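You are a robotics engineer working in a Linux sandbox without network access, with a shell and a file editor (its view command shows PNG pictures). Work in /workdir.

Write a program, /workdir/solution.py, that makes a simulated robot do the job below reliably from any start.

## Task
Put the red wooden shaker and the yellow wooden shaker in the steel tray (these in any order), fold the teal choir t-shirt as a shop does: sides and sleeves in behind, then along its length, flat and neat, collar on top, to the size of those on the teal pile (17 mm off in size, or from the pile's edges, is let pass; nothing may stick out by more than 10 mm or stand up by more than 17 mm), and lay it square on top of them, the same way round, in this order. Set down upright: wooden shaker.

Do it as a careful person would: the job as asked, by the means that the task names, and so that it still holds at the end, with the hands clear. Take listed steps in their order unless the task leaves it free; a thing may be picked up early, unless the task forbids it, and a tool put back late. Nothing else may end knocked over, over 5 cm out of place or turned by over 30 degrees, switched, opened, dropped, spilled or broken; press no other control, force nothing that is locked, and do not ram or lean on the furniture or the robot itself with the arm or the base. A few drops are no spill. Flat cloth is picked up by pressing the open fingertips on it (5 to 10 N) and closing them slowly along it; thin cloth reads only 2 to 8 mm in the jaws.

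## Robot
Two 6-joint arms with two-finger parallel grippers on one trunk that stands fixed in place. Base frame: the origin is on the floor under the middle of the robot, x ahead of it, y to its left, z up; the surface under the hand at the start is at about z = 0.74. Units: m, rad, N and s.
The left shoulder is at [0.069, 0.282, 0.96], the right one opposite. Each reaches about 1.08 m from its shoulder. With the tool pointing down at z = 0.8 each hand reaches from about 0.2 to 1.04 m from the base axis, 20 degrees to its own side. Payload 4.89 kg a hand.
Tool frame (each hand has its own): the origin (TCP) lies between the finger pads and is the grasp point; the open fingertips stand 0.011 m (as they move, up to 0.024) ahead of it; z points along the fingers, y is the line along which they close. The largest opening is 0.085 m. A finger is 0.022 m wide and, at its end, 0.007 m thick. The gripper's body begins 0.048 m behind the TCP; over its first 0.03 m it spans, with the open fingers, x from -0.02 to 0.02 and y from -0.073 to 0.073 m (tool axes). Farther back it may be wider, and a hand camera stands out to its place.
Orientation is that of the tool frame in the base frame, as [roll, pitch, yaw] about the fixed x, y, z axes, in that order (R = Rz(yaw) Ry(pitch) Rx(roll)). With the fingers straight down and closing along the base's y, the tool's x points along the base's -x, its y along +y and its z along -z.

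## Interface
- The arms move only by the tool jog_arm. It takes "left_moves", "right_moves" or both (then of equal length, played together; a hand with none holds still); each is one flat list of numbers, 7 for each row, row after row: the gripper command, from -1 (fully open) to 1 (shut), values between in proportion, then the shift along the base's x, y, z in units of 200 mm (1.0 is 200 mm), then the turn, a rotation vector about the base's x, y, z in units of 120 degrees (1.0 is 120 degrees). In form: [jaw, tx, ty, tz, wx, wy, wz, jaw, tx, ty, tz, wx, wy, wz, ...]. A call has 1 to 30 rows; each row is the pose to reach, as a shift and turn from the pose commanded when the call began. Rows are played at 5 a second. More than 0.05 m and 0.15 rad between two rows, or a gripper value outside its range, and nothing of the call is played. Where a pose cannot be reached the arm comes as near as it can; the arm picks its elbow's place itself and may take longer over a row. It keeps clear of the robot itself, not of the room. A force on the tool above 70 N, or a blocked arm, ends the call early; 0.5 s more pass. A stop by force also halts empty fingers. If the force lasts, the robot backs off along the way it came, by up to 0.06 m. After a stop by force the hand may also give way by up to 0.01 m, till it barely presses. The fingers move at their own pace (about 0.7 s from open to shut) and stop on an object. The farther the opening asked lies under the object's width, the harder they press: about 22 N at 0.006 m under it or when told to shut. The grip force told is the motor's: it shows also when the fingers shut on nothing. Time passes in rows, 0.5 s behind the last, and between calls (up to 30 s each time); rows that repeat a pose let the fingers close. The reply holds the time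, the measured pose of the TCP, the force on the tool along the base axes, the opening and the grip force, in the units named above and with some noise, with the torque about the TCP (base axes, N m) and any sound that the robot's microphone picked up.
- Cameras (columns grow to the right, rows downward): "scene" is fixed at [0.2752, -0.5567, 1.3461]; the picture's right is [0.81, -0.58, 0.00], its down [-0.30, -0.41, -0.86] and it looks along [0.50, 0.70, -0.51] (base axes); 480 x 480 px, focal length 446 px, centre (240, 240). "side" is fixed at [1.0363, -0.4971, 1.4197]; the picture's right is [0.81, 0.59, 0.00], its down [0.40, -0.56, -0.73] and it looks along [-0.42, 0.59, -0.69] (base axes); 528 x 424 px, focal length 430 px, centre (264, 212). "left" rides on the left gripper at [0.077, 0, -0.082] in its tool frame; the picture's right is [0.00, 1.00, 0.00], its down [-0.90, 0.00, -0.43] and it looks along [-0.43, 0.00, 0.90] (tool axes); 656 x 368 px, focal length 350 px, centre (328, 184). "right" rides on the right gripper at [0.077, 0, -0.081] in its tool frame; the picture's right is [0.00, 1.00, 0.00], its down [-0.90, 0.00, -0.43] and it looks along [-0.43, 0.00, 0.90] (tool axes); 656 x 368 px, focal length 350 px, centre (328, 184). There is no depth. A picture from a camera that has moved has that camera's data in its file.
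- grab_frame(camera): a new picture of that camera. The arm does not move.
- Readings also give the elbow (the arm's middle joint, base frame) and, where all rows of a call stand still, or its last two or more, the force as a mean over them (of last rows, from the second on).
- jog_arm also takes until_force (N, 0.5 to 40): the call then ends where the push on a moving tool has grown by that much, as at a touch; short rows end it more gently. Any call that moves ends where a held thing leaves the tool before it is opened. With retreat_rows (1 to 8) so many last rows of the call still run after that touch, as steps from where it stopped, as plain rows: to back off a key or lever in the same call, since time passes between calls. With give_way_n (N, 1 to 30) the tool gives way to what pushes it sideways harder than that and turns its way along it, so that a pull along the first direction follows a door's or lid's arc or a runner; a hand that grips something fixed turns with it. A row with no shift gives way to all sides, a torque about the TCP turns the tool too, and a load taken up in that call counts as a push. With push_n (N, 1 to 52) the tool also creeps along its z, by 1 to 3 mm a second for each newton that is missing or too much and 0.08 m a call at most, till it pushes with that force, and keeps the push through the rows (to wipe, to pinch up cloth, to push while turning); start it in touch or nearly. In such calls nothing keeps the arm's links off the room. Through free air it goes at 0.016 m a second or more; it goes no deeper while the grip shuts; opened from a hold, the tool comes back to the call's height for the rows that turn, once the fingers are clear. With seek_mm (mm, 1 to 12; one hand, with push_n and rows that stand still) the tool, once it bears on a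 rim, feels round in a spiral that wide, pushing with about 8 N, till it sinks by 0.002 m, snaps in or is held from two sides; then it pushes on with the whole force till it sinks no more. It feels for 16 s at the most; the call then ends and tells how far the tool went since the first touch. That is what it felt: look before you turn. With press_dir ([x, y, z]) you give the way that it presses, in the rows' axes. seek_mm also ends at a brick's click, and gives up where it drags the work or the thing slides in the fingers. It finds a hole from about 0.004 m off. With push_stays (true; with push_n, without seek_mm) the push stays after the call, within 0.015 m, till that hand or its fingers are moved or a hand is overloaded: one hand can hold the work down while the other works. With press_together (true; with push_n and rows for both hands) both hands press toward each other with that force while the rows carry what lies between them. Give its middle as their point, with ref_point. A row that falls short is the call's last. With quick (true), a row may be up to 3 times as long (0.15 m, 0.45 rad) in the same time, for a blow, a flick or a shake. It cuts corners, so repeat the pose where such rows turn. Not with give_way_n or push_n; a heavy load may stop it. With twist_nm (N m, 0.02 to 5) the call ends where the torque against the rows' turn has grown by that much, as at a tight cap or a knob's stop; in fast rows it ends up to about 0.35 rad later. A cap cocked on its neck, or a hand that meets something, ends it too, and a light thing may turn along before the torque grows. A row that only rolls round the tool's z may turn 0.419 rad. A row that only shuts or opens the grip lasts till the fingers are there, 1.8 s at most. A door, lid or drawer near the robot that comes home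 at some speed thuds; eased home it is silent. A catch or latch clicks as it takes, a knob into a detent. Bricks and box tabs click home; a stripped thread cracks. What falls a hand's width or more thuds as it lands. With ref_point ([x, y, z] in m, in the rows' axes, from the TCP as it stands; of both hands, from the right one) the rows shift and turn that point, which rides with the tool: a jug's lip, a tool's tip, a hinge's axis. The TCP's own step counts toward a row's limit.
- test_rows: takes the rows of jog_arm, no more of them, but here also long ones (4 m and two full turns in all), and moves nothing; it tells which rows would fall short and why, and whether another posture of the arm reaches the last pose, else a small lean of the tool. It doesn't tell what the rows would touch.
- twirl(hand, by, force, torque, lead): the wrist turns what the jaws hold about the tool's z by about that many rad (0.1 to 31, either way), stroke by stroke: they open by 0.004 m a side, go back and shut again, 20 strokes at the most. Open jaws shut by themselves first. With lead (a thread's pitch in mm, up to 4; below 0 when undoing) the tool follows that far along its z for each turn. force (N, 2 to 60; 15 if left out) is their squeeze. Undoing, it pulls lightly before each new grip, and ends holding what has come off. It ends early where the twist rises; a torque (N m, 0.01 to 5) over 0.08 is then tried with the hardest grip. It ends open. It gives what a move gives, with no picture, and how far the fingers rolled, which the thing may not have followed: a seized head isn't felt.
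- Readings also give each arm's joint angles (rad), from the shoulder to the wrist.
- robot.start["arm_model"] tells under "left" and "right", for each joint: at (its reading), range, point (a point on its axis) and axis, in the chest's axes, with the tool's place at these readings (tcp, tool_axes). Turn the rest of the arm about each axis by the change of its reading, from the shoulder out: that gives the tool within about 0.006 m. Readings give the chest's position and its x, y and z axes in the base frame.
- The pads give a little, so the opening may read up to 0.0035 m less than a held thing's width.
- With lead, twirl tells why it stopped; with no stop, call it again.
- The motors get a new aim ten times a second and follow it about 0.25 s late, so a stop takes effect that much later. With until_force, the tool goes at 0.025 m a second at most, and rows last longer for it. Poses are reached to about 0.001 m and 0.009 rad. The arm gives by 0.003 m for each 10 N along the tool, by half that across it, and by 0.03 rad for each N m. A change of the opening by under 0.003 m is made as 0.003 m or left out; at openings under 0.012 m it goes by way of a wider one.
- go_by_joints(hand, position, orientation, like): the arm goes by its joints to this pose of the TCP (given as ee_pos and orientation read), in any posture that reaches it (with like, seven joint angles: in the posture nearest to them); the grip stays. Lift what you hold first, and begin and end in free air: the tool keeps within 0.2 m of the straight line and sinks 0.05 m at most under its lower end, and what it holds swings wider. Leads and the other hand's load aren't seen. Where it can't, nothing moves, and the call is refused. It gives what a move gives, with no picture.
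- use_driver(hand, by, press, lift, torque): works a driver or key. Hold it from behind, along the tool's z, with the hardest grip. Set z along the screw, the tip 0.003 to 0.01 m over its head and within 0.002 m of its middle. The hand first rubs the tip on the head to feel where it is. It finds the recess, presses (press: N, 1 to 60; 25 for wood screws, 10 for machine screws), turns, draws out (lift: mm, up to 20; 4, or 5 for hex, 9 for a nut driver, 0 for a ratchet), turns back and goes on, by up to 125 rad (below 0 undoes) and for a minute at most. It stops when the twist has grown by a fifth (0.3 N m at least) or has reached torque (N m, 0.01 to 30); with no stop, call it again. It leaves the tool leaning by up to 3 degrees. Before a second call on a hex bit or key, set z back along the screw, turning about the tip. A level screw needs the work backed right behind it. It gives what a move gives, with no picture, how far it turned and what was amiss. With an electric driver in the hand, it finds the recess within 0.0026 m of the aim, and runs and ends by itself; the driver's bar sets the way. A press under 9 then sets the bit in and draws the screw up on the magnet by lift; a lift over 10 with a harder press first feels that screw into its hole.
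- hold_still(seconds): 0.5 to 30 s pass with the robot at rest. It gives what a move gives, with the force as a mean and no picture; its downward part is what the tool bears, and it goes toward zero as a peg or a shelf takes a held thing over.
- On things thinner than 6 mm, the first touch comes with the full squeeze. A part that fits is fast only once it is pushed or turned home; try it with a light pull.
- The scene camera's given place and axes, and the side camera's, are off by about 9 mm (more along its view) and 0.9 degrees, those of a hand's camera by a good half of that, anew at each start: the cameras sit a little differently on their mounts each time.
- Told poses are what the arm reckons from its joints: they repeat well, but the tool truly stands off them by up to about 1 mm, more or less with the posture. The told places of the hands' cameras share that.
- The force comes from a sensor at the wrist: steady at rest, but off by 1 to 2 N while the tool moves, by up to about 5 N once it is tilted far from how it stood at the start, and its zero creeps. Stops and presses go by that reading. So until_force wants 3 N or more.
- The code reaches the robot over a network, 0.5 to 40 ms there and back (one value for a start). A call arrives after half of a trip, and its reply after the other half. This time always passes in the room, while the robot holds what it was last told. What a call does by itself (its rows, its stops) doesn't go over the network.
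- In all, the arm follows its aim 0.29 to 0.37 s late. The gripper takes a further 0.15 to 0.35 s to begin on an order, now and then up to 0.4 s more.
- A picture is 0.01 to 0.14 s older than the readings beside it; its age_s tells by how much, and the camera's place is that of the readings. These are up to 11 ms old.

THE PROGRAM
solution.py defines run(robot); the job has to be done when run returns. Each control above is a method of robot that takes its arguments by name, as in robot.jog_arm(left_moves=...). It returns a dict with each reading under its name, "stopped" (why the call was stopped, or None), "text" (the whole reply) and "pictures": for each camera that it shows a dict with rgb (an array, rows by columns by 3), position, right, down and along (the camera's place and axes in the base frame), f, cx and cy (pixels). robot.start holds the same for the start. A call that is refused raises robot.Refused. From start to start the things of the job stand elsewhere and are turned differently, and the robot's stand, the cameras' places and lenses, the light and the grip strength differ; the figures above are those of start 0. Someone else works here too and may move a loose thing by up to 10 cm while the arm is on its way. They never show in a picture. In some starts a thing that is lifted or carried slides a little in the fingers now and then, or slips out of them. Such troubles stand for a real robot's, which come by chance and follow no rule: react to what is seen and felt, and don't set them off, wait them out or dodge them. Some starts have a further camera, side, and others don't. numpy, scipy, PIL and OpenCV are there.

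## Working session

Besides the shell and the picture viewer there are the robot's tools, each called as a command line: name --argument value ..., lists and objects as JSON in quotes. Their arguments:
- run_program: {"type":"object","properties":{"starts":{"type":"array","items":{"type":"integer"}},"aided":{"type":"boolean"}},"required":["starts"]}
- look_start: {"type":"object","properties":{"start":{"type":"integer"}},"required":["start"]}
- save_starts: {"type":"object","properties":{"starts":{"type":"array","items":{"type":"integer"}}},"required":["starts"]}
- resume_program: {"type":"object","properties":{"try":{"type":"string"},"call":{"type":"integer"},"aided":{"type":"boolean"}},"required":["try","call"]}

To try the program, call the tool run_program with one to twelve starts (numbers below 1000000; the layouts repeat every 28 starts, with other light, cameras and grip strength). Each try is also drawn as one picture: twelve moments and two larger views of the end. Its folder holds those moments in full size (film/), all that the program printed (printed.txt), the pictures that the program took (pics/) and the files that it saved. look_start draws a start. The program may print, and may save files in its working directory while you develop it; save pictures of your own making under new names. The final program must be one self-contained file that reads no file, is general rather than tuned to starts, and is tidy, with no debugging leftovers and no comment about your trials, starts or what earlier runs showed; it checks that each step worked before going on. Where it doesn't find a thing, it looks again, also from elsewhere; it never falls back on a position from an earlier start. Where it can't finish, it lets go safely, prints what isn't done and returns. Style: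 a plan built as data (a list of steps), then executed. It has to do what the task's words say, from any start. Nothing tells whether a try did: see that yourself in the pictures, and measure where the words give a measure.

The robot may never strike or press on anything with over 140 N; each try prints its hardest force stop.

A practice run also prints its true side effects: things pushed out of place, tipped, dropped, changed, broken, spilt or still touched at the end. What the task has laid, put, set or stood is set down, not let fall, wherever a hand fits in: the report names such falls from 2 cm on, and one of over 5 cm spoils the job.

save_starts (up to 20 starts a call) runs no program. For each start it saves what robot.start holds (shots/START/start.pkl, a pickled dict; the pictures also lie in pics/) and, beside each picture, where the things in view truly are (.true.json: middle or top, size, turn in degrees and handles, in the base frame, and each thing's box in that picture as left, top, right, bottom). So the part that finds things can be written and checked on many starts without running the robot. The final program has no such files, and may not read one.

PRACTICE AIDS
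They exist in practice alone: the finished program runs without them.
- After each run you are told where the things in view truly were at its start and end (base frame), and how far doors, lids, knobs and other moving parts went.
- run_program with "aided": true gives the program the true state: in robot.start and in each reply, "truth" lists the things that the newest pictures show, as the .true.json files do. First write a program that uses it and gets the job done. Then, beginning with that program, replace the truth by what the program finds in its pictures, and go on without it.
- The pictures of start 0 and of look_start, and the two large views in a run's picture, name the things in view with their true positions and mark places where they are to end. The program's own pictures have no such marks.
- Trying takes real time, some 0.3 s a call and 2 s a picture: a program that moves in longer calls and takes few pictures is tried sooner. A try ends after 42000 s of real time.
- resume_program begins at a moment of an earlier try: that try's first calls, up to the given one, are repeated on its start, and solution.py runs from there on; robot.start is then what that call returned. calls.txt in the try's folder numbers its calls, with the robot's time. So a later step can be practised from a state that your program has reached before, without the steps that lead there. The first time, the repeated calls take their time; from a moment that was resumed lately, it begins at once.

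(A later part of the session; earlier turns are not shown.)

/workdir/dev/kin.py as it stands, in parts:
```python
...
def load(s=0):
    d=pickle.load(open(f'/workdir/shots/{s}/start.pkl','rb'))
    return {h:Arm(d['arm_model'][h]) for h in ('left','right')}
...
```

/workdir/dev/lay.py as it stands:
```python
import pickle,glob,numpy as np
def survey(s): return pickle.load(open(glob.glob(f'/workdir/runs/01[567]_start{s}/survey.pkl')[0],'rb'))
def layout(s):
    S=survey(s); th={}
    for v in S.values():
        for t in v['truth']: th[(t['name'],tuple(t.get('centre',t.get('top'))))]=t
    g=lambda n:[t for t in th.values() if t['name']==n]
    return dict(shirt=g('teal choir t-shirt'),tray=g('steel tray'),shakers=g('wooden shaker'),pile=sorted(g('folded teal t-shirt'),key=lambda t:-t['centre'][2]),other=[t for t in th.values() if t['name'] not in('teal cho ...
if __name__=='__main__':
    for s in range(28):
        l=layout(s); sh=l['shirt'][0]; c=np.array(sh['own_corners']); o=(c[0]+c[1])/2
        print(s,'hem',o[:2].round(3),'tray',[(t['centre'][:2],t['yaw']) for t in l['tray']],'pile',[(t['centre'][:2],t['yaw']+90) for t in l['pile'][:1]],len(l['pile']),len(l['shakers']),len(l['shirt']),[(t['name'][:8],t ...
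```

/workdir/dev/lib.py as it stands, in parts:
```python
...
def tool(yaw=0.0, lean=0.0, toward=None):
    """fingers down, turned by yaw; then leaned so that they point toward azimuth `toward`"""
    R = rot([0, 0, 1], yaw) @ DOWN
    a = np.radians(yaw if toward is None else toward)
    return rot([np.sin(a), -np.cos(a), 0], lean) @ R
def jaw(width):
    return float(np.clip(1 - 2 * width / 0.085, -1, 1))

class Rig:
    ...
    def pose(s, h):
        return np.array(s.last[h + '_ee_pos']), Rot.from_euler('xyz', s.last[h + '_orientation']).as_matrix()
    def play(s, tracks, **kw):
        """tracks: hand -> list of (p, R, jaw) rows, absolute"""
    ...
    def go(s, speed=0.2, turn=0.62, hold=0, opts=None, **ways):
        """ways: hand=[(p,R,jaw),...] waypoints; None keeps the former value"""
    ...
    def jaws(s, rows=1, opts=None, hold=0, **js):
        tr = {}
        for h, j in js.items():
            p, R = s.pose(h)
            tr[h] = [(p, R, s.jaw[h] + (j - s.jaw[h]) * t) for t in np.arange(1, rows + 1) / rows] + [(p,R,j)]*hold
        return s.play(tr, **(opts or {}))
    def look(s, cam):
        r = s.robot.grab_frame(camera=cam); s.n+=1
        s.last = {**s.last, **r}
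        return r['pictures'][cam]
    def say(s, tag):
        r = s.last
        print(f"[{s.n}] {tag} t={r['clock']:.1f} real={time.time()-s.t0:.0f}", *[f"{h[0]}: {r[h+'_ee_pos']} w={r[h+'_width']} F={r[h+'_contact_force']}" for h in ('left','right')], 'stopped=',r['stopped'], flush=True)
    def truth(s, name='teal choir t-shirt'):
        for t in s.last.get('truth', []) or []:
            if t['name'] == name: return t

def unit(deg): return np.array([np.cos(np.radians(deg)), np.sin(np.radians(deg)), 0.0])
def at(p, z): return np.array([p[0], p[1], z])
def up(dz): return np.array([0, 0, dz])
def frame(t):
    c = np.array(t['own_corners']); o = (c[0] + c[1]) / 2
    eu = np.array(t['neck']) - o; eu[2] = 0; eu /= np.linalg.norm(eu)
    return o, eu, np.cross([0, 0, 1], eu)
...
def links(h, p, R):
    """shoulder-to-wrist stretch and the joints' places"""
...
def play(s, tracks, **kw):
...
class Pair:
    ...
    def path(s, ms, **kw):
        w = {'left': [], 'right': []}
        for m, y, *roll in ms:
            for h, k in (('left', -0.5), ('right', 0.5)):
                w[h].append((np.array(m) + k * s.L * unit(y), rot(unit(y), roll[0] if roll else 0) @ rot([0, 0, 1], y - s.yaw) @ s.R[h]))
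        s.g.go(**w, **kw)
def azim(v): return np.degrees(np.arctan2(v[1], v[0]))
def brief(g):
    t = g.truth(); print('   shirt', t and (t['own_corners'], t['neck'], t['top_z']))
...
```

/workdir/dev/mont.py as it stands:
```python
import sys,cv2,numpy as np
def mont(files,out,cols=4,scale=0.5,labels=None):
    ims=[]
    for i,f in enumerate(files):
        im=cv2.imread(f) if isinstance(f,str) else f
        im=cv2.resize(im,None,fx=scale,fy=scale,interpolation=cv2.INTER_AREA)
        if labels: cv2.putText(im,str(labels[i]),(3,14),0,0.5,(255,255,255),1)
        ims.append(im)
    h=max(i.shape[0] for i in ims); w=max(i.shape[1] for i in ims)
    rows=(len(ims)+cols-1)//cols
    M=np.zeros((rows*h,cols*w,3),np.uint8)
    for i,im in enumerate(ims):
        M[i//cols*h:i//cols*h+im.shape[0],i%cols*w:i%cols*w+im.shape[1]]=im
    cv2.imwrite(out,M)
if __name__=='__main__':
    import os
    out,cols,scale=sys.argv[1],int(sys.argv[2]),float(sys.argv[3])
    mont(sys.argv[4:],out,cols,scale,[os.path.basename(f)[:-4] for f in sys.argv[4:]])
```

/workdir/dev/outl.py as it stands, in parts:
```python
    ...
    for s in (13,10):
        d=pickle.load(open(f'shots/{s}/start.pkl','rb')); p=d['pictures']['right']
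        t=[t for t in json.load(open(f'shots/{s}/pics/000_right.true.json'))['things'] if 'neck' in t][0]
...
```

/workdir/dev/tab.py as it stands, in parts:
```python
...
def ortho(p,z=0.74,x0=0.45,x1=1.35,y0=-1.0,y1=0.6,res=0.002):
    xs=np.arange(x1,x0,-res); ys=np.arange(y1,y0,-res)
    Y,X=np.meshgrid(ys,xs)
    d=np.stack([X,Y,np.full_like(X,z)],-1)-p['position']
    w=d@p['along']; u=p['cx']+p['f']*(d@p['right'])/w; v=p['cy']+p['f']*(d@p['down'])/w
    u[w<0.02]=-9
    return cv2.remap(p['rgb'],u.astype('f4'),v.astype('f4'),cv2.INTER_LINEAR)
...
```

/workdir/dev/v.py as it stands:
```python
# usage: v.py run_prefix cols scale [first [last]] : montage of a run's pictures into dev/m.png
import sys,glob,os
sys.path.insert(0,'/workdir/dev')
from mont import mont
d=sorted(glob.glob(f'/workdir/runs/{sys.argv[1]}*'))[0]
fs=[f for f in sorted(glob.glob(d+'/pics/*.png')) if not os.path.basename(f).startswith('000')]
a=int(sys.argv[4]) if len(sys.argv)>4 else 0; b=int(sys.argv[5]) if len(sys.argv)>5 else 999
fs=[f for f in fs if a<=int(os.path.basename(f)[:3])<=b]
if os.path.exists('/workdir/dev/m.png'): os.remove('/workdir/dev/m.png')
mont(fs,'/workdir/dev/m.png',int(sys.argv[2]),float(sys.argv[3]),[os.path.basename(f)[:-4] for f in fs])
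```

View /workdir/dev/m.png

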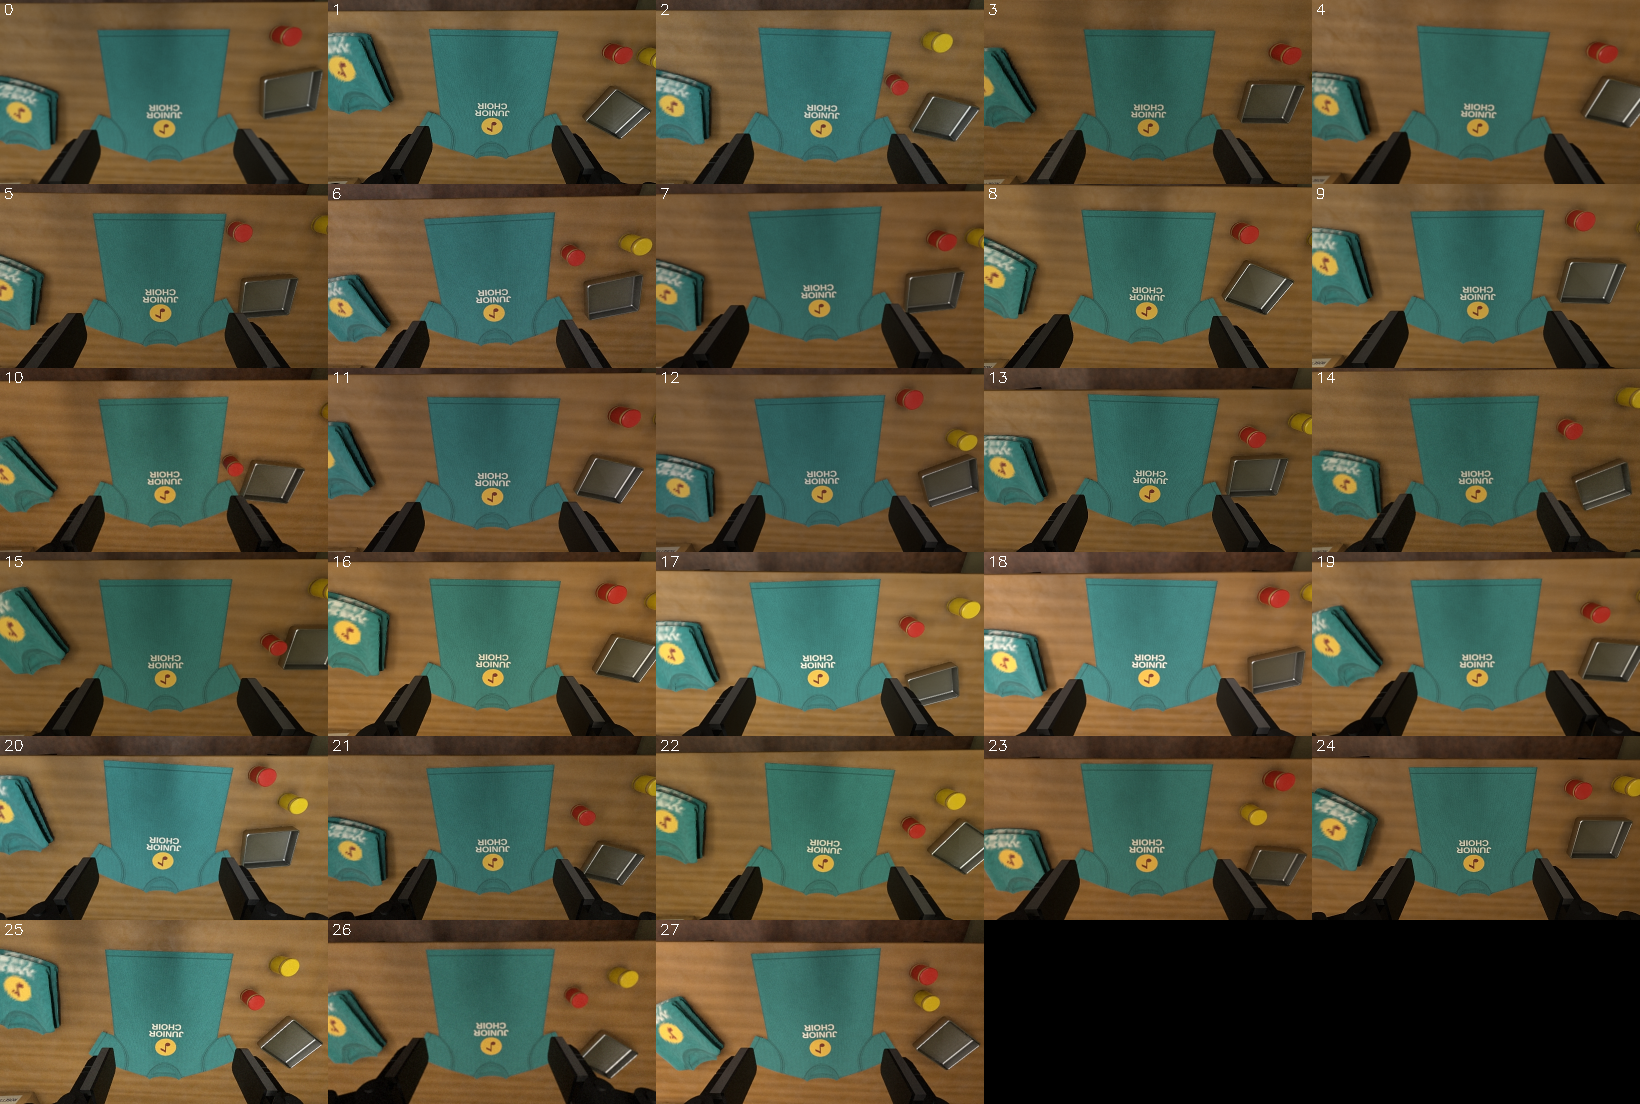

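```bash
cd /workdir; python3 - <<'E'
import sys; sys.path.insert(0,'dev')
from lay import *; from mont import mont; from tab import ortho
import cv2,pickle
ims=[]
for s in range(28):
    S=survey(s); st=pickle.load(open(f'shots/{s}/start.pkl','rb'))['pictures']
    acc=None
    for p in [st['scene'],st['left'],st['right'],S['tray']['pic'],S['shirt']['pic']]:
        o=ortho(p,0.74,0.44,0.68,-0.7,0.4,0.002)
        m=cv2.erode((o.sum(2)>0).astype('u1'),np.ones((3,3)))>0
        acc=o if acc is None else np.where(m[...,None],o,acc)
    im=acc[...,::-1].copy()
    for x in (0.5,0.55,0.6,0.65):
        r=int((0.68-x)/0.002); cv2.line(im,(200,r),(215,r),(255,255,255)); cv2.putText(im,'%.2f'%x,(218,r+4),0,0.35,(255,255,255))
    ims.append(im)
mont(ims,'dev/m.png',3,1.0,[str(s) for s in range(28)])
E
```

```text
(no output)
```

View /workdir/dev/m.png

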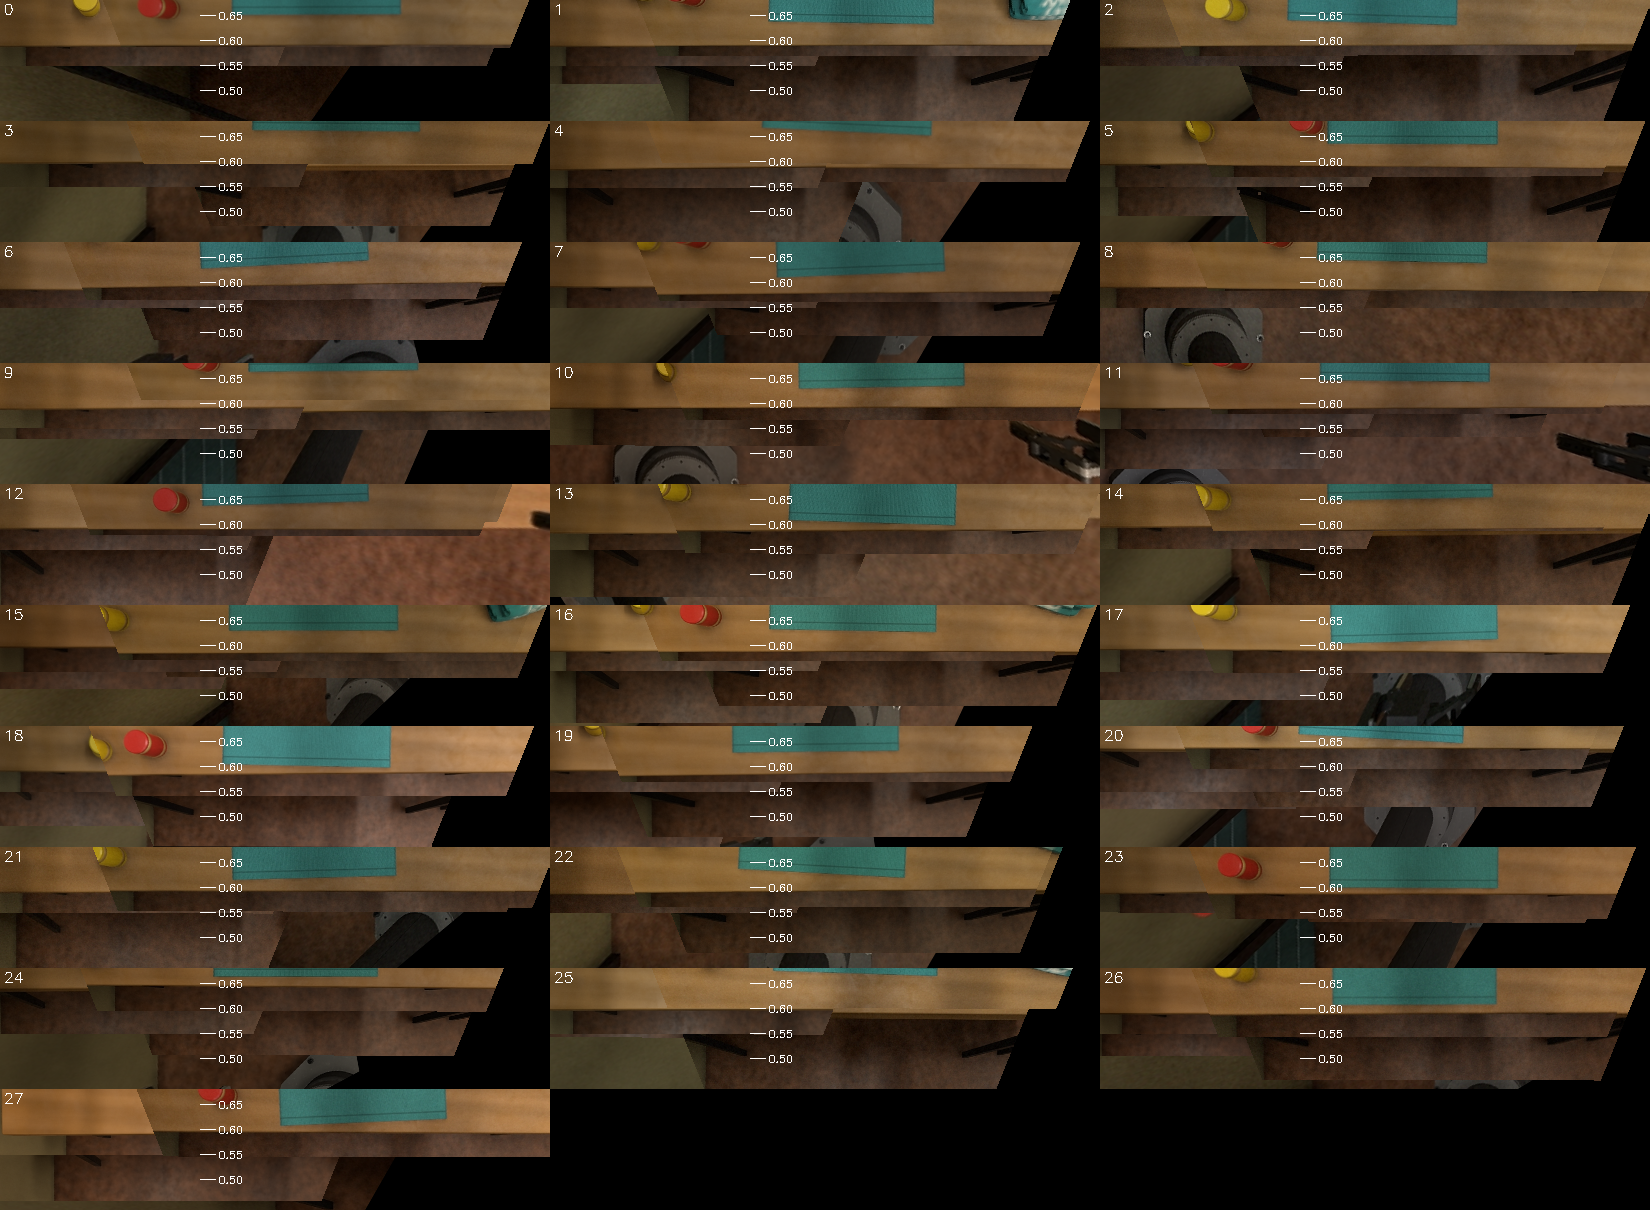

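```bash
cd /workdir
cat > dev/lib2.py <<'E'
TIP = 0.024
BASE = dict(left=np.array([0.06, 0.42, 0]), right=np.array([0.06, -0.42, 0]))
def tcp(t, R): return np.asarray(t, float) - TIP * R[:, 2]
def tip(g, h):
    p, R = g.pose(h); return p + TIP * R[:, 2]
def stance(h, t, yaw, least=0, most=32):
    """lean along the tool's yaw that reaches t and a little above"""
    for lean in np.arange(least, most + 1, 1.0):
        R = tool(yaw, lean)
        if max(links(h, tcp(at(t, z), R), R)[0] for z in (0.742, 0.775)) <= 0.803: return R
def nip(g, width=0.036, z=0.7405, force=7, rows=4, above=0.035, **pts):
    """pts: hand=(point, R)"""
    low = {h: tcp(at(p, z + 0.011 * abs(R[2, 0])), R) for h, (p, R) in pts.items()}
    g.go(**{h: [(low[h] + up(above), R, jaw(width)), (low[h],)] for h, (p, R) in pts.items()})
    g.say('pressed')
    tr = {}
    for h in pts:
        p, R = g.pose(h); j0 = jaw(width)
        js = list(j0 + (1 - j0) * np.arange(1, rows + 1) / rows) + [1.0, 1.0, 1.0]
        tr[h] = [(p + at(R[:, 0], 0) * 0.0006 * (i % 2 - 0.5), R, j) for i, j in enumerate(js)]
    g.play(tr, push_n=force, press_dir=[0, 0, -1])
    g.say('pinched')
def tips(g, speed=0.2, turn=0.62, hold=0, opts=None, **ways):
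    g.go(speed=speed, turn=turn, hold=hold, opts=opts, **{h: [(tcp(t, R), R, *j) for t, R, *j in w] for h, w in ways.items()})
def things(g, name): return [t for t in g.last['truth'] if t['name'] == name]
def shakers(g):
    o, eu, ev = frame(g.truth()); sy = o[1]
    g.go(right=([o[0] + 0.03, sy - 0.1, 1.10], tool(0)), left=([0.64, sy + 0.40, 1.05], tool(0)), speed=0.24, turn=0.7)
    g.look('left'); tray = g.truth('steel tray')
    for k, s in enumerate(sorted(things(g, 'wooden shaker'), key=lambda t: t['centre'][1])):
        p = np.array(s['centre']); q = np.array(tray['centre']) + (0.033 if k == 0 else -0.033) * unit(tray['yaw'])
        R = tool(0, 12)
        g.go(left=[(at(p, 0.87), R, jaw(0.062)), (at(p, 0.785),)], speed=0.24)
        g.jaws(left=1.0, hold=1)
        g.go(left=[(at(p, 0.875),), (at(q, 0.875),), (at(q, 0.80),)], speed=0.24)
        g.go(left=(at(q, 0.789),), speed=0.05)
        g.jaws(left=jaw(0.056))
        g.go(left=(at(q, 0.88),), speed=0.24)
    return tray
E
python3 - <<'E'
import sys; sys.path.insert(0,'dev')
exec(open('dev/lib.py').read()); exec(open('dev/lib2.py').read())
from lay import *
for s in range(28):
    l=layout(s); o,eu,ev=frame(l['shirt'][0]); y=azim(eu)
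    A=o+0.018*eu-0.092*ev; B=o+0.397*eu-0.092*ev
    f=lambda R: None if R is None else round(np.degrees(np.arccos(-R[2,2])))
    print(s,round(y),[f(stance('left',A,y+d,most=45)) for d in (0,-10,-20,-30)],f(stance('right',B,y,most=45)), round(np.linalg.norm((A-BASE['left'])[:2]),3))
E
```

```text
0 0 [19, 15, 14, 12] 19 0.96
1 -1 [6, 5, 5, 4] 16 0.926
2 -2 [0, 0, 0, 0] 17 0.884
3 -1 [40, 29, 24, 22] 20 0.996
4 -2 [11, 9, 8, 8] 22 0.941
5 0 [10, 9, 8, 7] 16 0.937
6 2 [0, 0, 0, 0] 18 0.903
7 2 [9, 8, 7, 6] 15 0.934
8 -1 [9, 7, 7, 6] 19 0.934
9 0 [None, 32, 27, 24] 24 1.002
10 1 [28, 22, 18, 17] 14 0.975
11 -1 [10, 9, 8, 7] 18 0.939
12 2 [3, 2, 2, 2] 20 0.916
13 -2 [13, 10, 9, 8] 7 0.943
14 1 [15, 12, 11, 10] 20 0.95
15 0 [15, 12, 11, 10] 15 0.95
16 -1 [7, 6, 5, 5] 15 0.929
17 2 [8, 7, 6, 5] 11 0.93
18 -2 [3, 2, 2, 2] 8 0.915
19 0 [0, 0, 0, 0] 20 0.874
20 -3 [0, 0, 0, 0] 22 0.906
21 2 [12, 9, 8, 8] 12 0.939
22 -3 [0, 0, 0, 0] 14 0.879
23 0 [5, 4, 4, 4] 8 0.922
24 0 [8, 7, 6, 5] 24 0.931
25 -2 [17, 14, 13, 12] 23 0.958
26 0 [6, 5, 5, 4] 9 0.926
27 3 [None, None, 36, 30] 10 1.015
```

```bash
cd /workdir; cat > dev/x1.py <<'E'
def box_y(t):
    e = unit(t['yaw']); n = unit(t['yaw'] + 90)
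    r = abs(e[1]) * t['size'][0] / 2 + abs(n[1]) * t['size'][1] / 2
    return t['centre'][1] - r, t['centre'][1] + r
def survey(g):
    o, eu, ev = frame(g.truth())
    xe = 0.635 if min(np.linalg.norm(o[:2] - k) for k in ([0.659, -0.155], [0.66, -0.184])) < 0.004 else 0.59
    tray = shakers(g)
    g.go(right=([0.74, o[1] - 0.3, 1.08], tool(0)), speed=0.24); g.look('right')
    pile = max(things(g, 'folded teal t-shirt'), key=lambda t: t['centre'][2])
    print('W', dict(xe=xe, tray=tray, pile=pile))
    return dict(xe=xe, tray=tray, pile=pile)
def fold1(g, W):
    o, eu, ev = frame(g.truth()); y = azim(eu); xe = W['xe']
    A = o + 0.018 * eu - 0.092 * ev; B = o + 0.397 * eu - 0.092 * ev
    for d in (0, -10, -20, -30):
        RL = stance('left', A, y + d, most=22 if d > -30 else 34)
        if RL is not None: break
    RR = stance('right', B, y)
    tips(g, right=[(at(B - 0.05 * eu, 0.86), RR, jaw(0.036))], left=[(at(A + [-0.02, 0.04, 0], 0.84), RL, jaw(0.036))], speed=0.24)
    nip(g, left=(A, RL), right=(B, RR)); g.look('left'); g.look('right')
    A, B = tip(g, 'left'), tip(g, 'right'); L = np.linalg.norm((B - A)[:2]) + 0.003; m = (A + B) / 2
    lo, hi = box_y(W['pile'])[1], box_y(W['tray'])[0]
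    yh = hi - min(0.06, (hi - lo - 0.447) / 2); ym = yh - 0.018 - L / 2
    leanL, leanR = (np.degrees(np.arccos(-R[2, 2])) for R in (RL, RR))
    def both(rows, **kw):
        tips(g, left=[(np.array(c) - L / 2 * unit(h), tool(h + d, leanL * k)) for c, h, k in rows], right=[(np.array(c) + L / 2 * unit(h), tool(h, leanR * k)) for c, h, k in rows], **kw)
    m0 = m + [-0.05, 0.02, 0.07]; m1 = np.array([xe - 0.12, ym, 1.09])
    both([(m0, y - 3, 1)] + [(m0 + (m1 - m0) * t, y - 3 + (-87 - y) * t, 1 - t) for t in np.arange(1, 13) / 12], speed=0.24, turn=0.7)
    g.say('high'); g.look('side' if 'side' in g.robot.start['pictures'] else 'scene'); brief(g)
    xR = xe + 0.36
    for h in np.arange(-90, -70, 1.0):
        c = np.array([xR, ym + L / 2 - 0.32, 0]) - (0.32 - L / 2) * unit(h)
        if np.linalg.norm((c - L / 2 * unit(h) - BASE['left'])[:2]) < 0.965: break
    both([([xe - 0.12, ym, 0.83], -90, 0), ([xe - 0.04, ym, 0.785], -90, 0), (at(c - [0.07, 0, 0], 0.775), h, 0), (at(c, 0.746), h, 0)], speed=0.17)
    g.say('laid')
    g.jaws(left=jaw(0.03), right=jaw(0.03))
    g.go(left=[(g.pose('left')[0] + [0.005, 0, 0.06],), ([xe + 0.05, yh + 0.2, 0.95], tool(-90))], right=[(g.pose('right')[0] + [0.005, 0, 0.06],), ([xe + 0.02, ym, 1.10], tool(0), jaw(0.085))], speed=0.24, turn=0.7)
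    g.say('fold1'); g.look('right'); brief(g)
def fold2(g, W):
    t = g.truth(); c = np.array(t['own_corners']); nk = np.array(t['neck'])
    y = azim(nk - c[0]) - np.degrees(np.arctan2(0.166, 0.432)); eu, far = unit(y), unit(y + 90); print('heading', y)
    A = c[0] + 0.02 * eu + 0.018 * far; B = c[3] + 0.028 * far - 0.006 * eu
    F = c[0] + (0.254 - 0.189) * far
    tips(g, left=[(at(A, 0.84), tool(y), jaw(0.04))], right=[(at(B, 0.84), tool(y), jaw(0.04))], speed=0.24, turn=0.7)
    nip(g, width=0.04, left=(A, tool(y)), right=(B, tool(y))); g.look('left'); g.look('right')
    w = {}
    for h, P in (('left', A), ('right', B)):
        a = (F - P) @ far - 0.012
        w[h] = [(at(P + a * (1 - np.cos(th)) * far, 0.748 + 0.75 * a * np.sin(th)), tool(y)) for th in np.radians([30, 60, 90, 120, 150, 180])]
    tips(g, speed=0.15, **w); g.say('over'); g.look('left'); g.look('right'); brief(g)
    g.jaws(left=jaw(0.04), right=jaw(0.04))
    ym = (A + B)[1] / 2 - 0.03
    g.go(left=[(g.pose('left')[0] + [0.01, 0, 0.06],), ([W['xe'] + 0.05, ym + 0.42, 0.95], tool(-90))], right=[(g.pose('right')[0] + [0.01, 0, 0.06],), ([W['xe'] + 0.1, ym, 1.06], tool(0), jaw(0.085))], speed=0.24, turn=0.7)
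    g.say('fold2'); g.look('right'); brief(g)
def strip(g):
    t = g.truth(); c = np.array(t['own_corners']); o = (c[0] + c[1]) / 2
    return at(o, 0), azim(np.array(t['neck']) - o)
def slide(g, c, yaw, path, force=3):
    g.go(right=[(at(c, 0.80), tool(yaw), jaw(0.085)), (at(c, 0.772),)], speed=0.24, turn=0.7)
    g.go(right=(at(c, 0.745),), speed=0.03, opts=dict(until_force=3)); g.say('touch')
    z = g.pose('right')[0][2]
    g.go(right=[(at(p, z), tool(y)) for p, y in path], speed=0.1, turn=0.5, opts=dict(push_n=force, press_dir=[0, 0, -1])); g.say('slid')
    g.go(right=(g.pose('right')[0] + up(0.06),))
def turn(g, W):
    o, y = strip(g); c = o + 0.225 * unit(y)
    c2 = np.array([W['xe'] + 0.25, box_y(W['tray'])[0] - 0.14, 0]); c1 = np.array([c2[0], c[1], 0])
    slide(g, c, y + 180, [((c + c1) / 2, (y + 180) / 2), (c1 * 0.8 + c2 * 0.2, 15), (c2, 0)])
    g.go(right=([W['xe'] + 0.06, c2[1], 1.08], tool(0)), speed=0.24)
    g.say('turned'); g.look('right'); brief(g)
def fold3(g, W):
    o, y = strip(g); eu, left = unit(y), unit(y - 90); nk = at(g.truth()['neck'], 0)
    A = nk - 0.02 * eu + 0.07 * left; B = nk - 0.02 * eu - 0.07 * left
    RL, RR = tool(y + 90, 12), tool(y - 90, 12)
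    tips(g, left=[(at(A + 0.06 * left, 0.86), RL, jaw(0.052))], right=[(at(B - 0.06 * left, 0.86), RR, jaw(0.052))], speed=0.24, turn=0.7)
    nip(g, width=0.052, z=0.742, rows=5, left=(A, RL), right=(B, RR)); g.look('left'); g.look('right')
    A, B = tip(g, 'left'), tip(g, 'right'); m = at((A + B) / 2, 0); L = np.linalg.norm((A - B)[:2]) + 0.002
    def both(cs, **kw): tips(g, left=[(c + L / 2 * left, RL) for c in cs], right=[(c - L / 2 * left, RR) for c in cs], **kw)
    hem = o + (o[0] - (W['xe'] + 0.265)) * eu; m1 = m + (hem - o); F = hem + 0.208 * eu
    both([m + 0.02 * eu + up(0.765), m1 + up(0.765)], speed=0.15); g.say('drawn'); g.look('right'); brief(g)
    both([F + a * eu + up(0.745 + b) for a, b in [(0.16, 0.08), (0.09, 0.135), (0.0, 0.15), (-0.07, 0.125)]], speed=0.15); g.say('top'); g.look('right'); g.look('left'); brief(g)
    both([F + a * eu + up(0.745 + b) for a, b in [(-0.14, 0.07), (-0.18, 0.012)]], speed=0.15); g.say('down'); g.look('right'); brief(g)
    g.jaws(left=jaw(0.04), right=jaw(0.04))
    g.go(left=[(g.pose('left')[0] + [0.01, 0.01, 0.06],), ([W['xe'] + 0.05, m[1] + 0.35, 0.95], tool(-90))], right=[(g.pose('right')[0] + [0.01, -0.01, 0.06],), ([W['xe'] + 0.08, m[1] - 0.1, 0.98], tool(40)), ([W['xe'] + 0.08, m[1], 1.0], tool(0), jaw(0.085))], speed=0.24, turn=0.7)
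    g.say('fold3'); g.look('right'); brief(g)
E
cat > dev/e10.py <<'E'
def run(robot):
    g = Rig(robot)
    W = survey(g)
    for f in (fold1, fold2, turn, fold3): f(g, W)
E
cat dev/lib.py dev/lib2.py dev/x1.py dev/e10.py > solution.py; python3 -c "import ast;ast.parse(open('solution.py').read())"
```

```text
(no output)
```

run_program --starts '[0,2,9,24]' --aided true

```text
start 0: the program ran to its end; ended at 27 s after 18 calls; force stops 0; side effects: none; picture: runs/018_start0/film.png
truly, at the start (base frame, m): wooden shaker middle [0.663, 0.058, 0.77], turned -112.0 degrees; choir tray top [0.825, 0.125, 0.744], turned -78.0 degrees; wooden shaker middle [0.667, 0.221, 0.77], turned -91.0 degrees; teal choir t-shirt middle [0.882, -0.23, 0.742], its own corners (two of the hem, then the upper outer ends) [[0.65, -0.064, 0.742], [0.651, -0.397, 0.742], [0.997, -0.482, 0.743], [0.996, 0.022, 0.743]], the middle of its top edge [1.085, -0.23, 0.742], 100% lying open; steel tray middle [0.825, 0.125, 0.755], turned -78.0 degrees
truly, at the end (base frame, m): wooden shaker middle [0.831, 0.092, 0.774], turned -112.0 degrees; choir tray top [0.825, 0.125, 0.744], turned -78.0 degrees; wooden shaker middle [0.818, 0.157, 0.774], turned -92.0 degrees; teal choir t-shirt middle [0.882, -0.23, 0.742], its own corners (two of the hem, then the upper outer ends) [[0.65, -0.064, 0.742], [0.651, -0.397, 0.742], [0.997, -0.482, 0.743], [0.996, 0.022, 0.743]], the middle of its top edge [1.085, -0.23, 0.742], 100% lying open
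W {'xe': 0.59, 'tray': {'name': 'steel tray', 'centre': [0.825, 0.125, 0.755], 'size': [0.15, 0.13, 0.03], 'yaw': -78.0, 'tilt': 0, 'foot_top_z': [0.74, 0.77]}, 'pile': {'name': 'folded teal t-shirt', 'centre': [0.898, -0.654, 0.771], 'size': [0.189, 0.229, 0.021], 'yaw': -106.0, 'tilt': 0, 'foot_top_z': [0.761, 0.782]}}
SHORT left ['clock: 26.6', 'right hand out of reach, approached as far as the arm can: row 1 (row 1: the arm would meet the other arm; short by 0.013 m and 0.0 rad)', "left joints allow a turn about the tool's z of: [3.84, -2.269]", "right joints allow a turn about the tool's z of: [2.967, -2.967]"]

start 2: the program ran to its end; ended at 101 s after 59 calls; force stops 0; side effects: none; picture: runs/018_start2/film.png
truly, at the start (base frame, m): wooden shaker middle [0.769, 0.044, 0.77], turned -81.0 degrees; choir tray top [0.887, 0.21, 0.744], turned -104.0 degrees; wooden shaker middle [0.659, 0.119, 0.77], turned -114.0 degrees; teal choir t-shirt middle [0.866, -0.153, 0.742], its own corners (two of the hem, then the upper outer ends) [[0.64, 0.02, 0.742], [0.63, -0.312, 0.742], [0.973, -0.409, 0.743], [0.989, 0.095, 0.743]], the middle of its top edge [1.069, -0.16, 0.742], 100% lying open; steel tray middle [0.887, 0.21, 0.755], turned -104.0 degrees
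truly, at the end (base frame, m): wooden shaker middle [0.879, 0.179, 0.774], turned -80.0 degrees; choir tray top [0.887, 0.21, 0.744], turned -104.0 degrees; wooden shaker middle [0.896, 0.242, 0.774], turned -114.0 degrees; teal choir t-shirt middle [0.783, -0.052, 0.754], its own corners (two of the hem, then the upper outer ends) [[0.858, 0.005, 0.751], [0.874, -0.03, 0.749], [0.78, 0.017, 0.763], [0.756, 0.012, 0.75]], the middle of its top edge [0.832, -0.03, 0.772], 24% lying open; steel tray middle [0.887, 0.21, 0.755], turned -104.0 degrees
 real=743 l: [0.6399, 0.2668, 0.9467] w=0.0405 F=[0.1, -0.1, -0.4] r: [0.6898, -0.1543, 1.0564] w=0.0853 F=[-0.1, 0.3, 0.1] stopped= None
   shirt ([[0.829, 0.054, 0.751], [0.872, 0.056, 0.753], [0.78, -0.28, 0.748], [0.855, -0.283, 0.758]], [0.852, -0.369, 0.742], 0.771)
[40] touch t=70.3 real=784 l: [0.64, 0.2664, 0.947] w=0.0405 F=[0.9, -0.5, 0.1] r: [0.8522, -0.1697, 0.7554] w=0.0853 F=[-0.1, 0.3, 2.6] stopped= stopped in row 5 (right hand): the force on the tool changed by as much as was asked; the commanded pose now lies on the row's line, as far along as the tool got
[41] slid t=75.2 real=899 l: [0.6401, 0.2665, 0.947] w=0.0405 F=[1.1, -0.3, -0.2] r: [0.8388, -0.0189, 0.7549] w=0.0856 F=[0.3, -1.5, 3.5] stopped= None
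[43] turned t=78.4 real=929 l: [0.6402, 0.2664, 0.9468] w=0.0405 F=[0.2, 0.0, 0.7] r: [0.6501, -0.0188, 1.0799] w=0.0853 F=[0.1, 0.6, -0.3] stopped= None
   shirt ([[0.996, 0.075, 0.751], [1.015, 0.038, 0.752], [0.727, 0.003, 0.747], [0.758, -0.066, 0.757]], [0.678, -0.102, 0.742], 0.789)
[46] pressed t=83.8 real=949 l: [0.6637, -0.0254, 0.7679] w=0.0516 F=[-0.6, -0.4, 0.9] r: [0.7292, -0.1595, 0.7679] w=0.0524 F=[0.4, 0.6, 0.3] stopped= None
[47] pinched t=88.4 real=1054 l: [0.6636, -0.0254, 0.7689] w=0.0035 F=[-0.2, 0.0, 6.3] r: [0.7297, -0.1598, 0.7681] w=0.0051 F=[0.7, 1.4, 7.6] stopped= None
[50] drawn t=90.4 real=1102 l: [0.5279, -0.0893, 0.7856] w=0.0035 F=[0.2, -0.4, 0.8] r: [0.5933, -0.2271, 0.7853] w=0.0049 F=[0.7, 0.6, -0.3] stopped= None
   shirt ([[0.897, 0.025, 0.751], [0.915, -0.013, 0.753], [0.572, -0.075, 0.749], [0.604, -0.141, 0.764]], [0.546, -0.165, 0.759], 0.786)
[52] top t=93.7 real=1170 l: [0.7131, -0.001, 0.8929] w=0.0035 F=[-0.4, -0.3, 1.0] r: [0.7795, -0.1373, 0.8931] w=0.0049 F=[-0.2, 0.8, 0.2] stopped= None
   shirt ([[0.855, 0.006, 0.751], [0.874, -0.035, 0.757], [0.711, -0.014, 0.822], [0.741, 0.005, 0.771]], [0.732, -0.075, 0.866], 0.894)
[55] down t=95.7 real=1212 l: [0.8107, 0.0472, 0.7815] w=0.0035 F=[-1.1, -0.9, 1.9] r: [0.877, -0.0896, 0.7815] w=0.0049 F=[-0.8, 0.4, 1.5] stopped= None
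   shirt ([[0.858, 0.006, 0.752], [0.874, -0.032, 0.754], [0.782, 0.019, 0.76], [0.756, 0.013, 0.749]], [0.829, -0.028, 0.762], 0.782)
[58] fold3 t=101.3 real=1310 l: [0.6408, 0.2577, 0.9506] w=0.0405 F=[0.5, 0.4, 0.1] r: [0.6705, -0.0924, 1.0006] w=0.0853 F=[0.1, -0.2, -0.6] stopped= None
   shirt ([[0.858, 0.005, 0.751], [0.874, -0.03, 0.749], [0.78, 0.017, 0.763], [0.756, 0.012, 0.75]], [0.832, -0.03, 0.772], 0.794)

start 9: the program ran to its end; ended at 27 s after 18 calls; force stops 0; side effects: none; picture: runs/018_start9/film.png
truly, at the start (base frame, m): wooden shaker middle [0.69, -0.027, 0.77], turned -94.0 degrees; choir tray top [0.863, 0.051, 0.744], turned -92.0 degrees; wooden shaker middle [0.708, 0.158, 0.77], turned -67.0 degrees; teal choir t-shirt middle [0.902, -0.267, 0.742], its own corners (two of the hem, then the upper outer ends) [[0.67, -0.102, 0.742], [0.671, -0.435, 0.742], [1.018, -0.519, 0.743], [1.016, -0.014, 0.743]], the middle of its top edge [1.105, -0.266, 0.742], 100% lying open; steel tray middle [0.863, 0.051, 0.755], turned -92.0 degrees
truly, at the end (base frame, m): wooden shaker middle [0.861, 0.017, 0.774], turned -94.0 degrees; choir tray top [0.863, 0.051, 0.744], turned -92.0 degrees; wooden shaker middle [0.864, 0.084, 0.774], turned -68.0 degrees; teal choir t-shirt middle [0.902, -0.267, 0.742], its own corners (two of the hem, then the upper outer ends) [[0.67, -0.102, 0.742], [0.671, -0.435, 0.742], [1.018, -0.519, 0.743], [1.016, -0.014, 0.743]], the middle of its top edge [1.105, -0.266, 0.742], 100% lying open; steel tray middle [0.863, 0.051, 0.755], turned -92.0 degrees
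W {'xe': 0.59, 'tray': {'name': 'steel tray', 'centre': [0.863, 0.051, 0.755], 'size': [0.15, 0.13, 0.03], 'yaw': -92.0, 'tilt': 0, 'foot_top_z': [0.74, 0.77]}, 'pile': {'name': 'folded teal t-shirt', 'centre': [0.828, -0.678, 0.771], 'size': [0.189, 0.229, 0.021], 'yaw': -93.0, 'tilt': 0, 'foot_top_z': [0.761, 0.782]}}
SHORT left ['clock: 26.9', 'right hand out of reach, approached as far as the arm can: row 3 (row 3: the arm would meet the other arm; short by 0.021 m and 0.0 rad)', "left joints allow a turn about the tool's z of: [3.316, -2.793]", "right joints allow a turn about the tool's z of: [3.142, -2.967]"]

start 24: the program ran to its end; ended at 28 s after 18 calls; force stops 0; side effects: none; picture: runs/018_start24/film.png
truly, at the start (base frame, m): wooden shaker middle [0.708, 0.084, 0.77], turned -61.0 degrees; choir tray top [0.861, 0.19, 0.744], turned -90.0 degrees; wooden shaker middle [0.699, 0.211, 0.77], turned 176.0 degrees; teal choir t-shirt middle [0.891, -0.183, 0.742], its own corners (two of the hem, then the upper outer ends) [[0.658, -0.018, 0.742], [0.661, -0.351, 0.742], [1.007, -0.435, 0.743], [1.004, 0.07, 0.743]], the middle of its top edge [1.094, -0.182, 0.742], 100% lying open; steel tray middle [0.861, 0.19, 0.755], turned -90.0 degrees
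truly, at the end (base frame, m): wooden shaker middle [0.861, 0.157, 0.774], turned -61.0 degrees; choir tray top [0.861, 0.19, 0.744], turned -90.0 degrees; wooden shaker middle [0.858, 0.223, 0.774], turned 173.0 degrees; teal choir t-shirt middle [0.891, -0.183, 0.742], its own corners (two of the hem, then the upper outer ends) [[0.658, -0.018, 0.742], [0.661, -0.351, 0.742], [1.007, -0.435, 0.743], [1.004, 0.07, 0.743]], the middle of its top edge [1.094, -0.182, 0.742], 100% lying open; folded teal t-shirt middle [0.847, -0.582, 0.75], turned -122.0 degrees; folded teal t-shirt middle [0.849, -0.59, 0.771], turned -119.0 degrees
W {'xe': 0.635, 'tray': {'name': 'steel tray', 'centre': [0.861, 0.19, 0.755], 'size': [0.15, 0.13, 0.03], 'yaw': -90.0, 'tilt': 0, 'foot_top_z': [0.74, 0.77]}, 'pile': {'name': 'folded teal t-shirt', 'centre': [0.849, -0.59, 0.771], 'size': [0.189, 0.229, 0.021], 'yaw': -119.0, 'tilt': 0, 'foot_top_z': [0.761, 0.782]}}
SHORT left ['clock: 27.9', 'right hand out of reach, approached as far as the arm can: row 3 (row 3: the arm would meet the other arm; short by 0.005 m and 0.0 rad)', "left joints allow a turn about the tool's z of: [3.665, -2.269]", "right joints allow a turn about the tool's z of: [2.967, -2.967]"]
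```

```bash
cd /workdir; cut -c1-230 runs/018_start2/printed.txt | head -32; sed -i 's/{sys.argv\[1\]}\*/{sys.argv[1]}*/' dev/v.py; python3 dev/v.py 018_start2 4 0.6
```

```text
W {'xe': 0.59, 'tray': {'name': 'steel tray', 'centre': [0.887, 0.21, 0.755], 'size': [0.15, 0.13, 0.03], 'yaw': -104.0, 'tilt': 0, 'foot_top_z': [0.74, 0.77]}, 'pile': {'name': 'folded teal t-shirt', 'centre': [0.865, -0.589, 0.7
[18] pressed t=27.5 real=68 l: [0.6513, -0.2377, 0.7651] w=0.0365 F=[-0.5, -0.9, 4.3] r: [1.0215, -0.2503, 0.7669] w=0.0365 F=[0.2, -0.8, 1.7] stopped= None
[19] pinched t=31.6 real=148 l: [0.6513, -0.2387, 0.7663] w=0.0041 F=[0.4, 0.2, 6.5] r: [1.022, -0.2499, 0.7677] w=0.0027 F=[-1.9, 1.1, 6.9] stopped= None
[22] high t=36.6 real=254 l: [0.4702, 0.0443, 1.1097] w=0.0035 F=[-0.2, -1.2, -0.4] r: [0.4698, -0.3378, 1.1097] w=0.0027 F=[0.2, 1.0, -0.3] stopped= None
   shirt ([[0.449, 0.058, 0.85], [0.457, 0.062, 1.032], [0.43, -0.276, 0.949], [0.478, -0.281, 0.763]], [0.468, -0.369, 1.01], 1.099)
[24] laid t=42.2 real=367 l: [0.9401, 0.0452, 0.7709] w=0.0035 F=[-0.7, -1.9, 0.9] r: [0.9512, -0.3371, 0.7708] w=0.0027 F=[-1.4, 0.9, 4.0] stopped= None
[26] fold1 t=47.4 real=421 l: [0.6397, 0.2622, 0.949] w=0.0297 F=[0.5, -0.9, -0.1] r: [0.6107, -0.1463, 1.0998] w=0.0853 F=[0.5, 0.0, 0.1] stopped= None
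   shirt ([[0.713, 0.056, 0.742], [0.879, 0.056, 0.754], [0.804, -0.286, 0.747], [0.633, -0.291, 0.741]], [0.883, -0.37, 0.742], 0.759)
heading -89.2647177154603
[29] pressed t=51.8 real=437 l: [0.7315, 0.0367, 0.7647] w=0.0408 F=[0.1, 0.6, 1.8] r: [0.661, -0.2843, 0.765] w=0.04 F=[0.2, 0.1, 1.7] stopped= None
[30] pinched t=56.1 real=548 l: [0.7318, 0.0366, 0.7662] w=0.0057 F=[1.7, -0.5, 5.9] r: [0.661, -0.2839, 0.7662] w=0.0027 F=[0.5, 0.8, 6.7] stopped= None
[33] over t=59.2 real=632 l: [0.801, 0.0366, 0.7709] w=0.0057 F=[-1.3, -0.3, 4.9] r: [0.8794, -0.2821, 0.7711] w=0.0027 F=[-2.1, 0.6, 7.2] stopped= None
   shirt ([[0.799, 0.056, 0.75], [0.871, 0.058, 0.753], [0.795, -0.283, 0.748], [0.872, -0.287, 0.746]], [0.87, -0.369, 0.742], 0.768)
[37] fold2 t=65.2 real=743 l: [0.6399, 0.2668, 0.9467] w=0.0405 F=[0.1, -0.1, -0.4] r: [0.6898, -0.1543, 1.0564] w=0.0853 F=[-0.1, 0.3, 0.1] stopped= None
   shirt ([[0.829, 0.054, 0.751], [0.872, 0.056, 0.753], [0.78, -0.28, 0.748], [0.855, -0.283, 0.758]], [0.852, -0.369, 0.742], 0.771)
[40] touch t=70.3 real=784 l: [0.64, 0.2664, 0.947] w=0.0405 F=[0.9, -0.5, 0.1] r: [0.8522, -0.1697, 0.7554] w=0.0853 F=[-0.1, 0.3, 2.6] stopped= stopped in row 5 (right hand): the force on the tool changed by as much as was asked
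[41] slid t=75.2 real=899 l: [0.6401, 0.2665, 0.947] w=0.0405 F=[1.1, -0.3, -0.2] r: [0.8388, -0.0189, 0.7549] w=0.0856 F=[0.3, -1.5, 3.5] stopped= None
[43] turned t=78.4 real=929 l: [0.6402, 0.2664, 0.9468] w=0.0405 F=[0.2, 0.0, 0.7] r: [0.6501, -0.0188, 1.0799] w=0.0853 F=[0.1, 0.6, -0.3] stopped= None
   shirt ([[0.996, 0.075, 0.751], [1.015, 0.038, 0.752], [0.727, 0.003, 0.747], [0.758, -0.066, 0.757]], [0.678, -0.102, 0.742], 0.789)
[46] pressed t=83.8 real=949 l: [0.6637, -0.0254, 0.7679] w=0.0516 F=[-0.6, -0.4, 0.9] r: [0.7292, -0.1595, 0.7679] w=0.0524 F=[0.4, 0.6, 0.3] stopped= None
[47] pinched t=88.4 real=1054 l: [0.6636, -0.0254, 0.7689] w=0.0035 F=[-0.2, 0.0, 6.3] r: [0.7297, -0.1598, 0.7681] w=0.0051 F=[0.7, 1.4, 7.6] stopped= None
[50] drawn t=90.4 real=1102 l: [0.5279, -0.0893, 0.7856] w=0.0035 F=[0.2, -0.4, 0.8] r: [0.5933, -0.2271, 0.7853] w=0.0049 F=[0.7, 0.6, -0.3] stopped= None
   shirt ([[0.897, 0.025, 0.751], [0.915, -0.013, 0.753], [0.572, -0.075, 0.749], [0.604, -0.141, 0.764]], [0.546, -0.165, 0.759], 0.786)
[52] top t=93.7 real=1170 l: [0.7131, -0.001, 0.8929] w=0.0035 F=[-0.4, -0.3, 1.0] r: [0.7795, -0.1373, 0.8931] w=0.0049 F=[-0.2, 0.8, 0.2] stopped= None
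   shirt ([[0.855, 0.006, 0.751], [0.874, -0.035, 0.757], [0.711, -0.014, 0.822], [0.741, 0.005, 0.771]], [0.732, -0.075, 0.866], 0.894)
[55] down t=95.7 real=1212 l: [0.8107, 0.0472, 0.7815] w=0.0035 F=[-1.1, -0.9, 1.9] r: [0.877, -0.0896, 0.7815] w=0.0049 F=[-0.8, 0.4, 1.5] stopped= None
   shirt ([[0.858, 0.006, 0.752], [0.874, -0.032, 0.754], [0.782, 0.019, 0.76], [0.756, 0.013, 0.749]], [0.829, -0.028, 0.762], 0.782)
[58] fold3 t=101.3 real=1310 l: [0.6408, 0.2577, 0.9506] w=0.0405 F=[0.5, 0.4, 0.1] r: [0.6705, -0.0924, 1.0006] w=0.0853 F=[0.1, -0.2, -0.6] stopped= None
   shirt ([[0.858, 0.005, 0.751], [0.874, -0.03, 0.749], [0.78, 0.017, 0.763], [0.756, 0.012, 0.75]], [0.832, -0.03, 0.772], 0.794)
```

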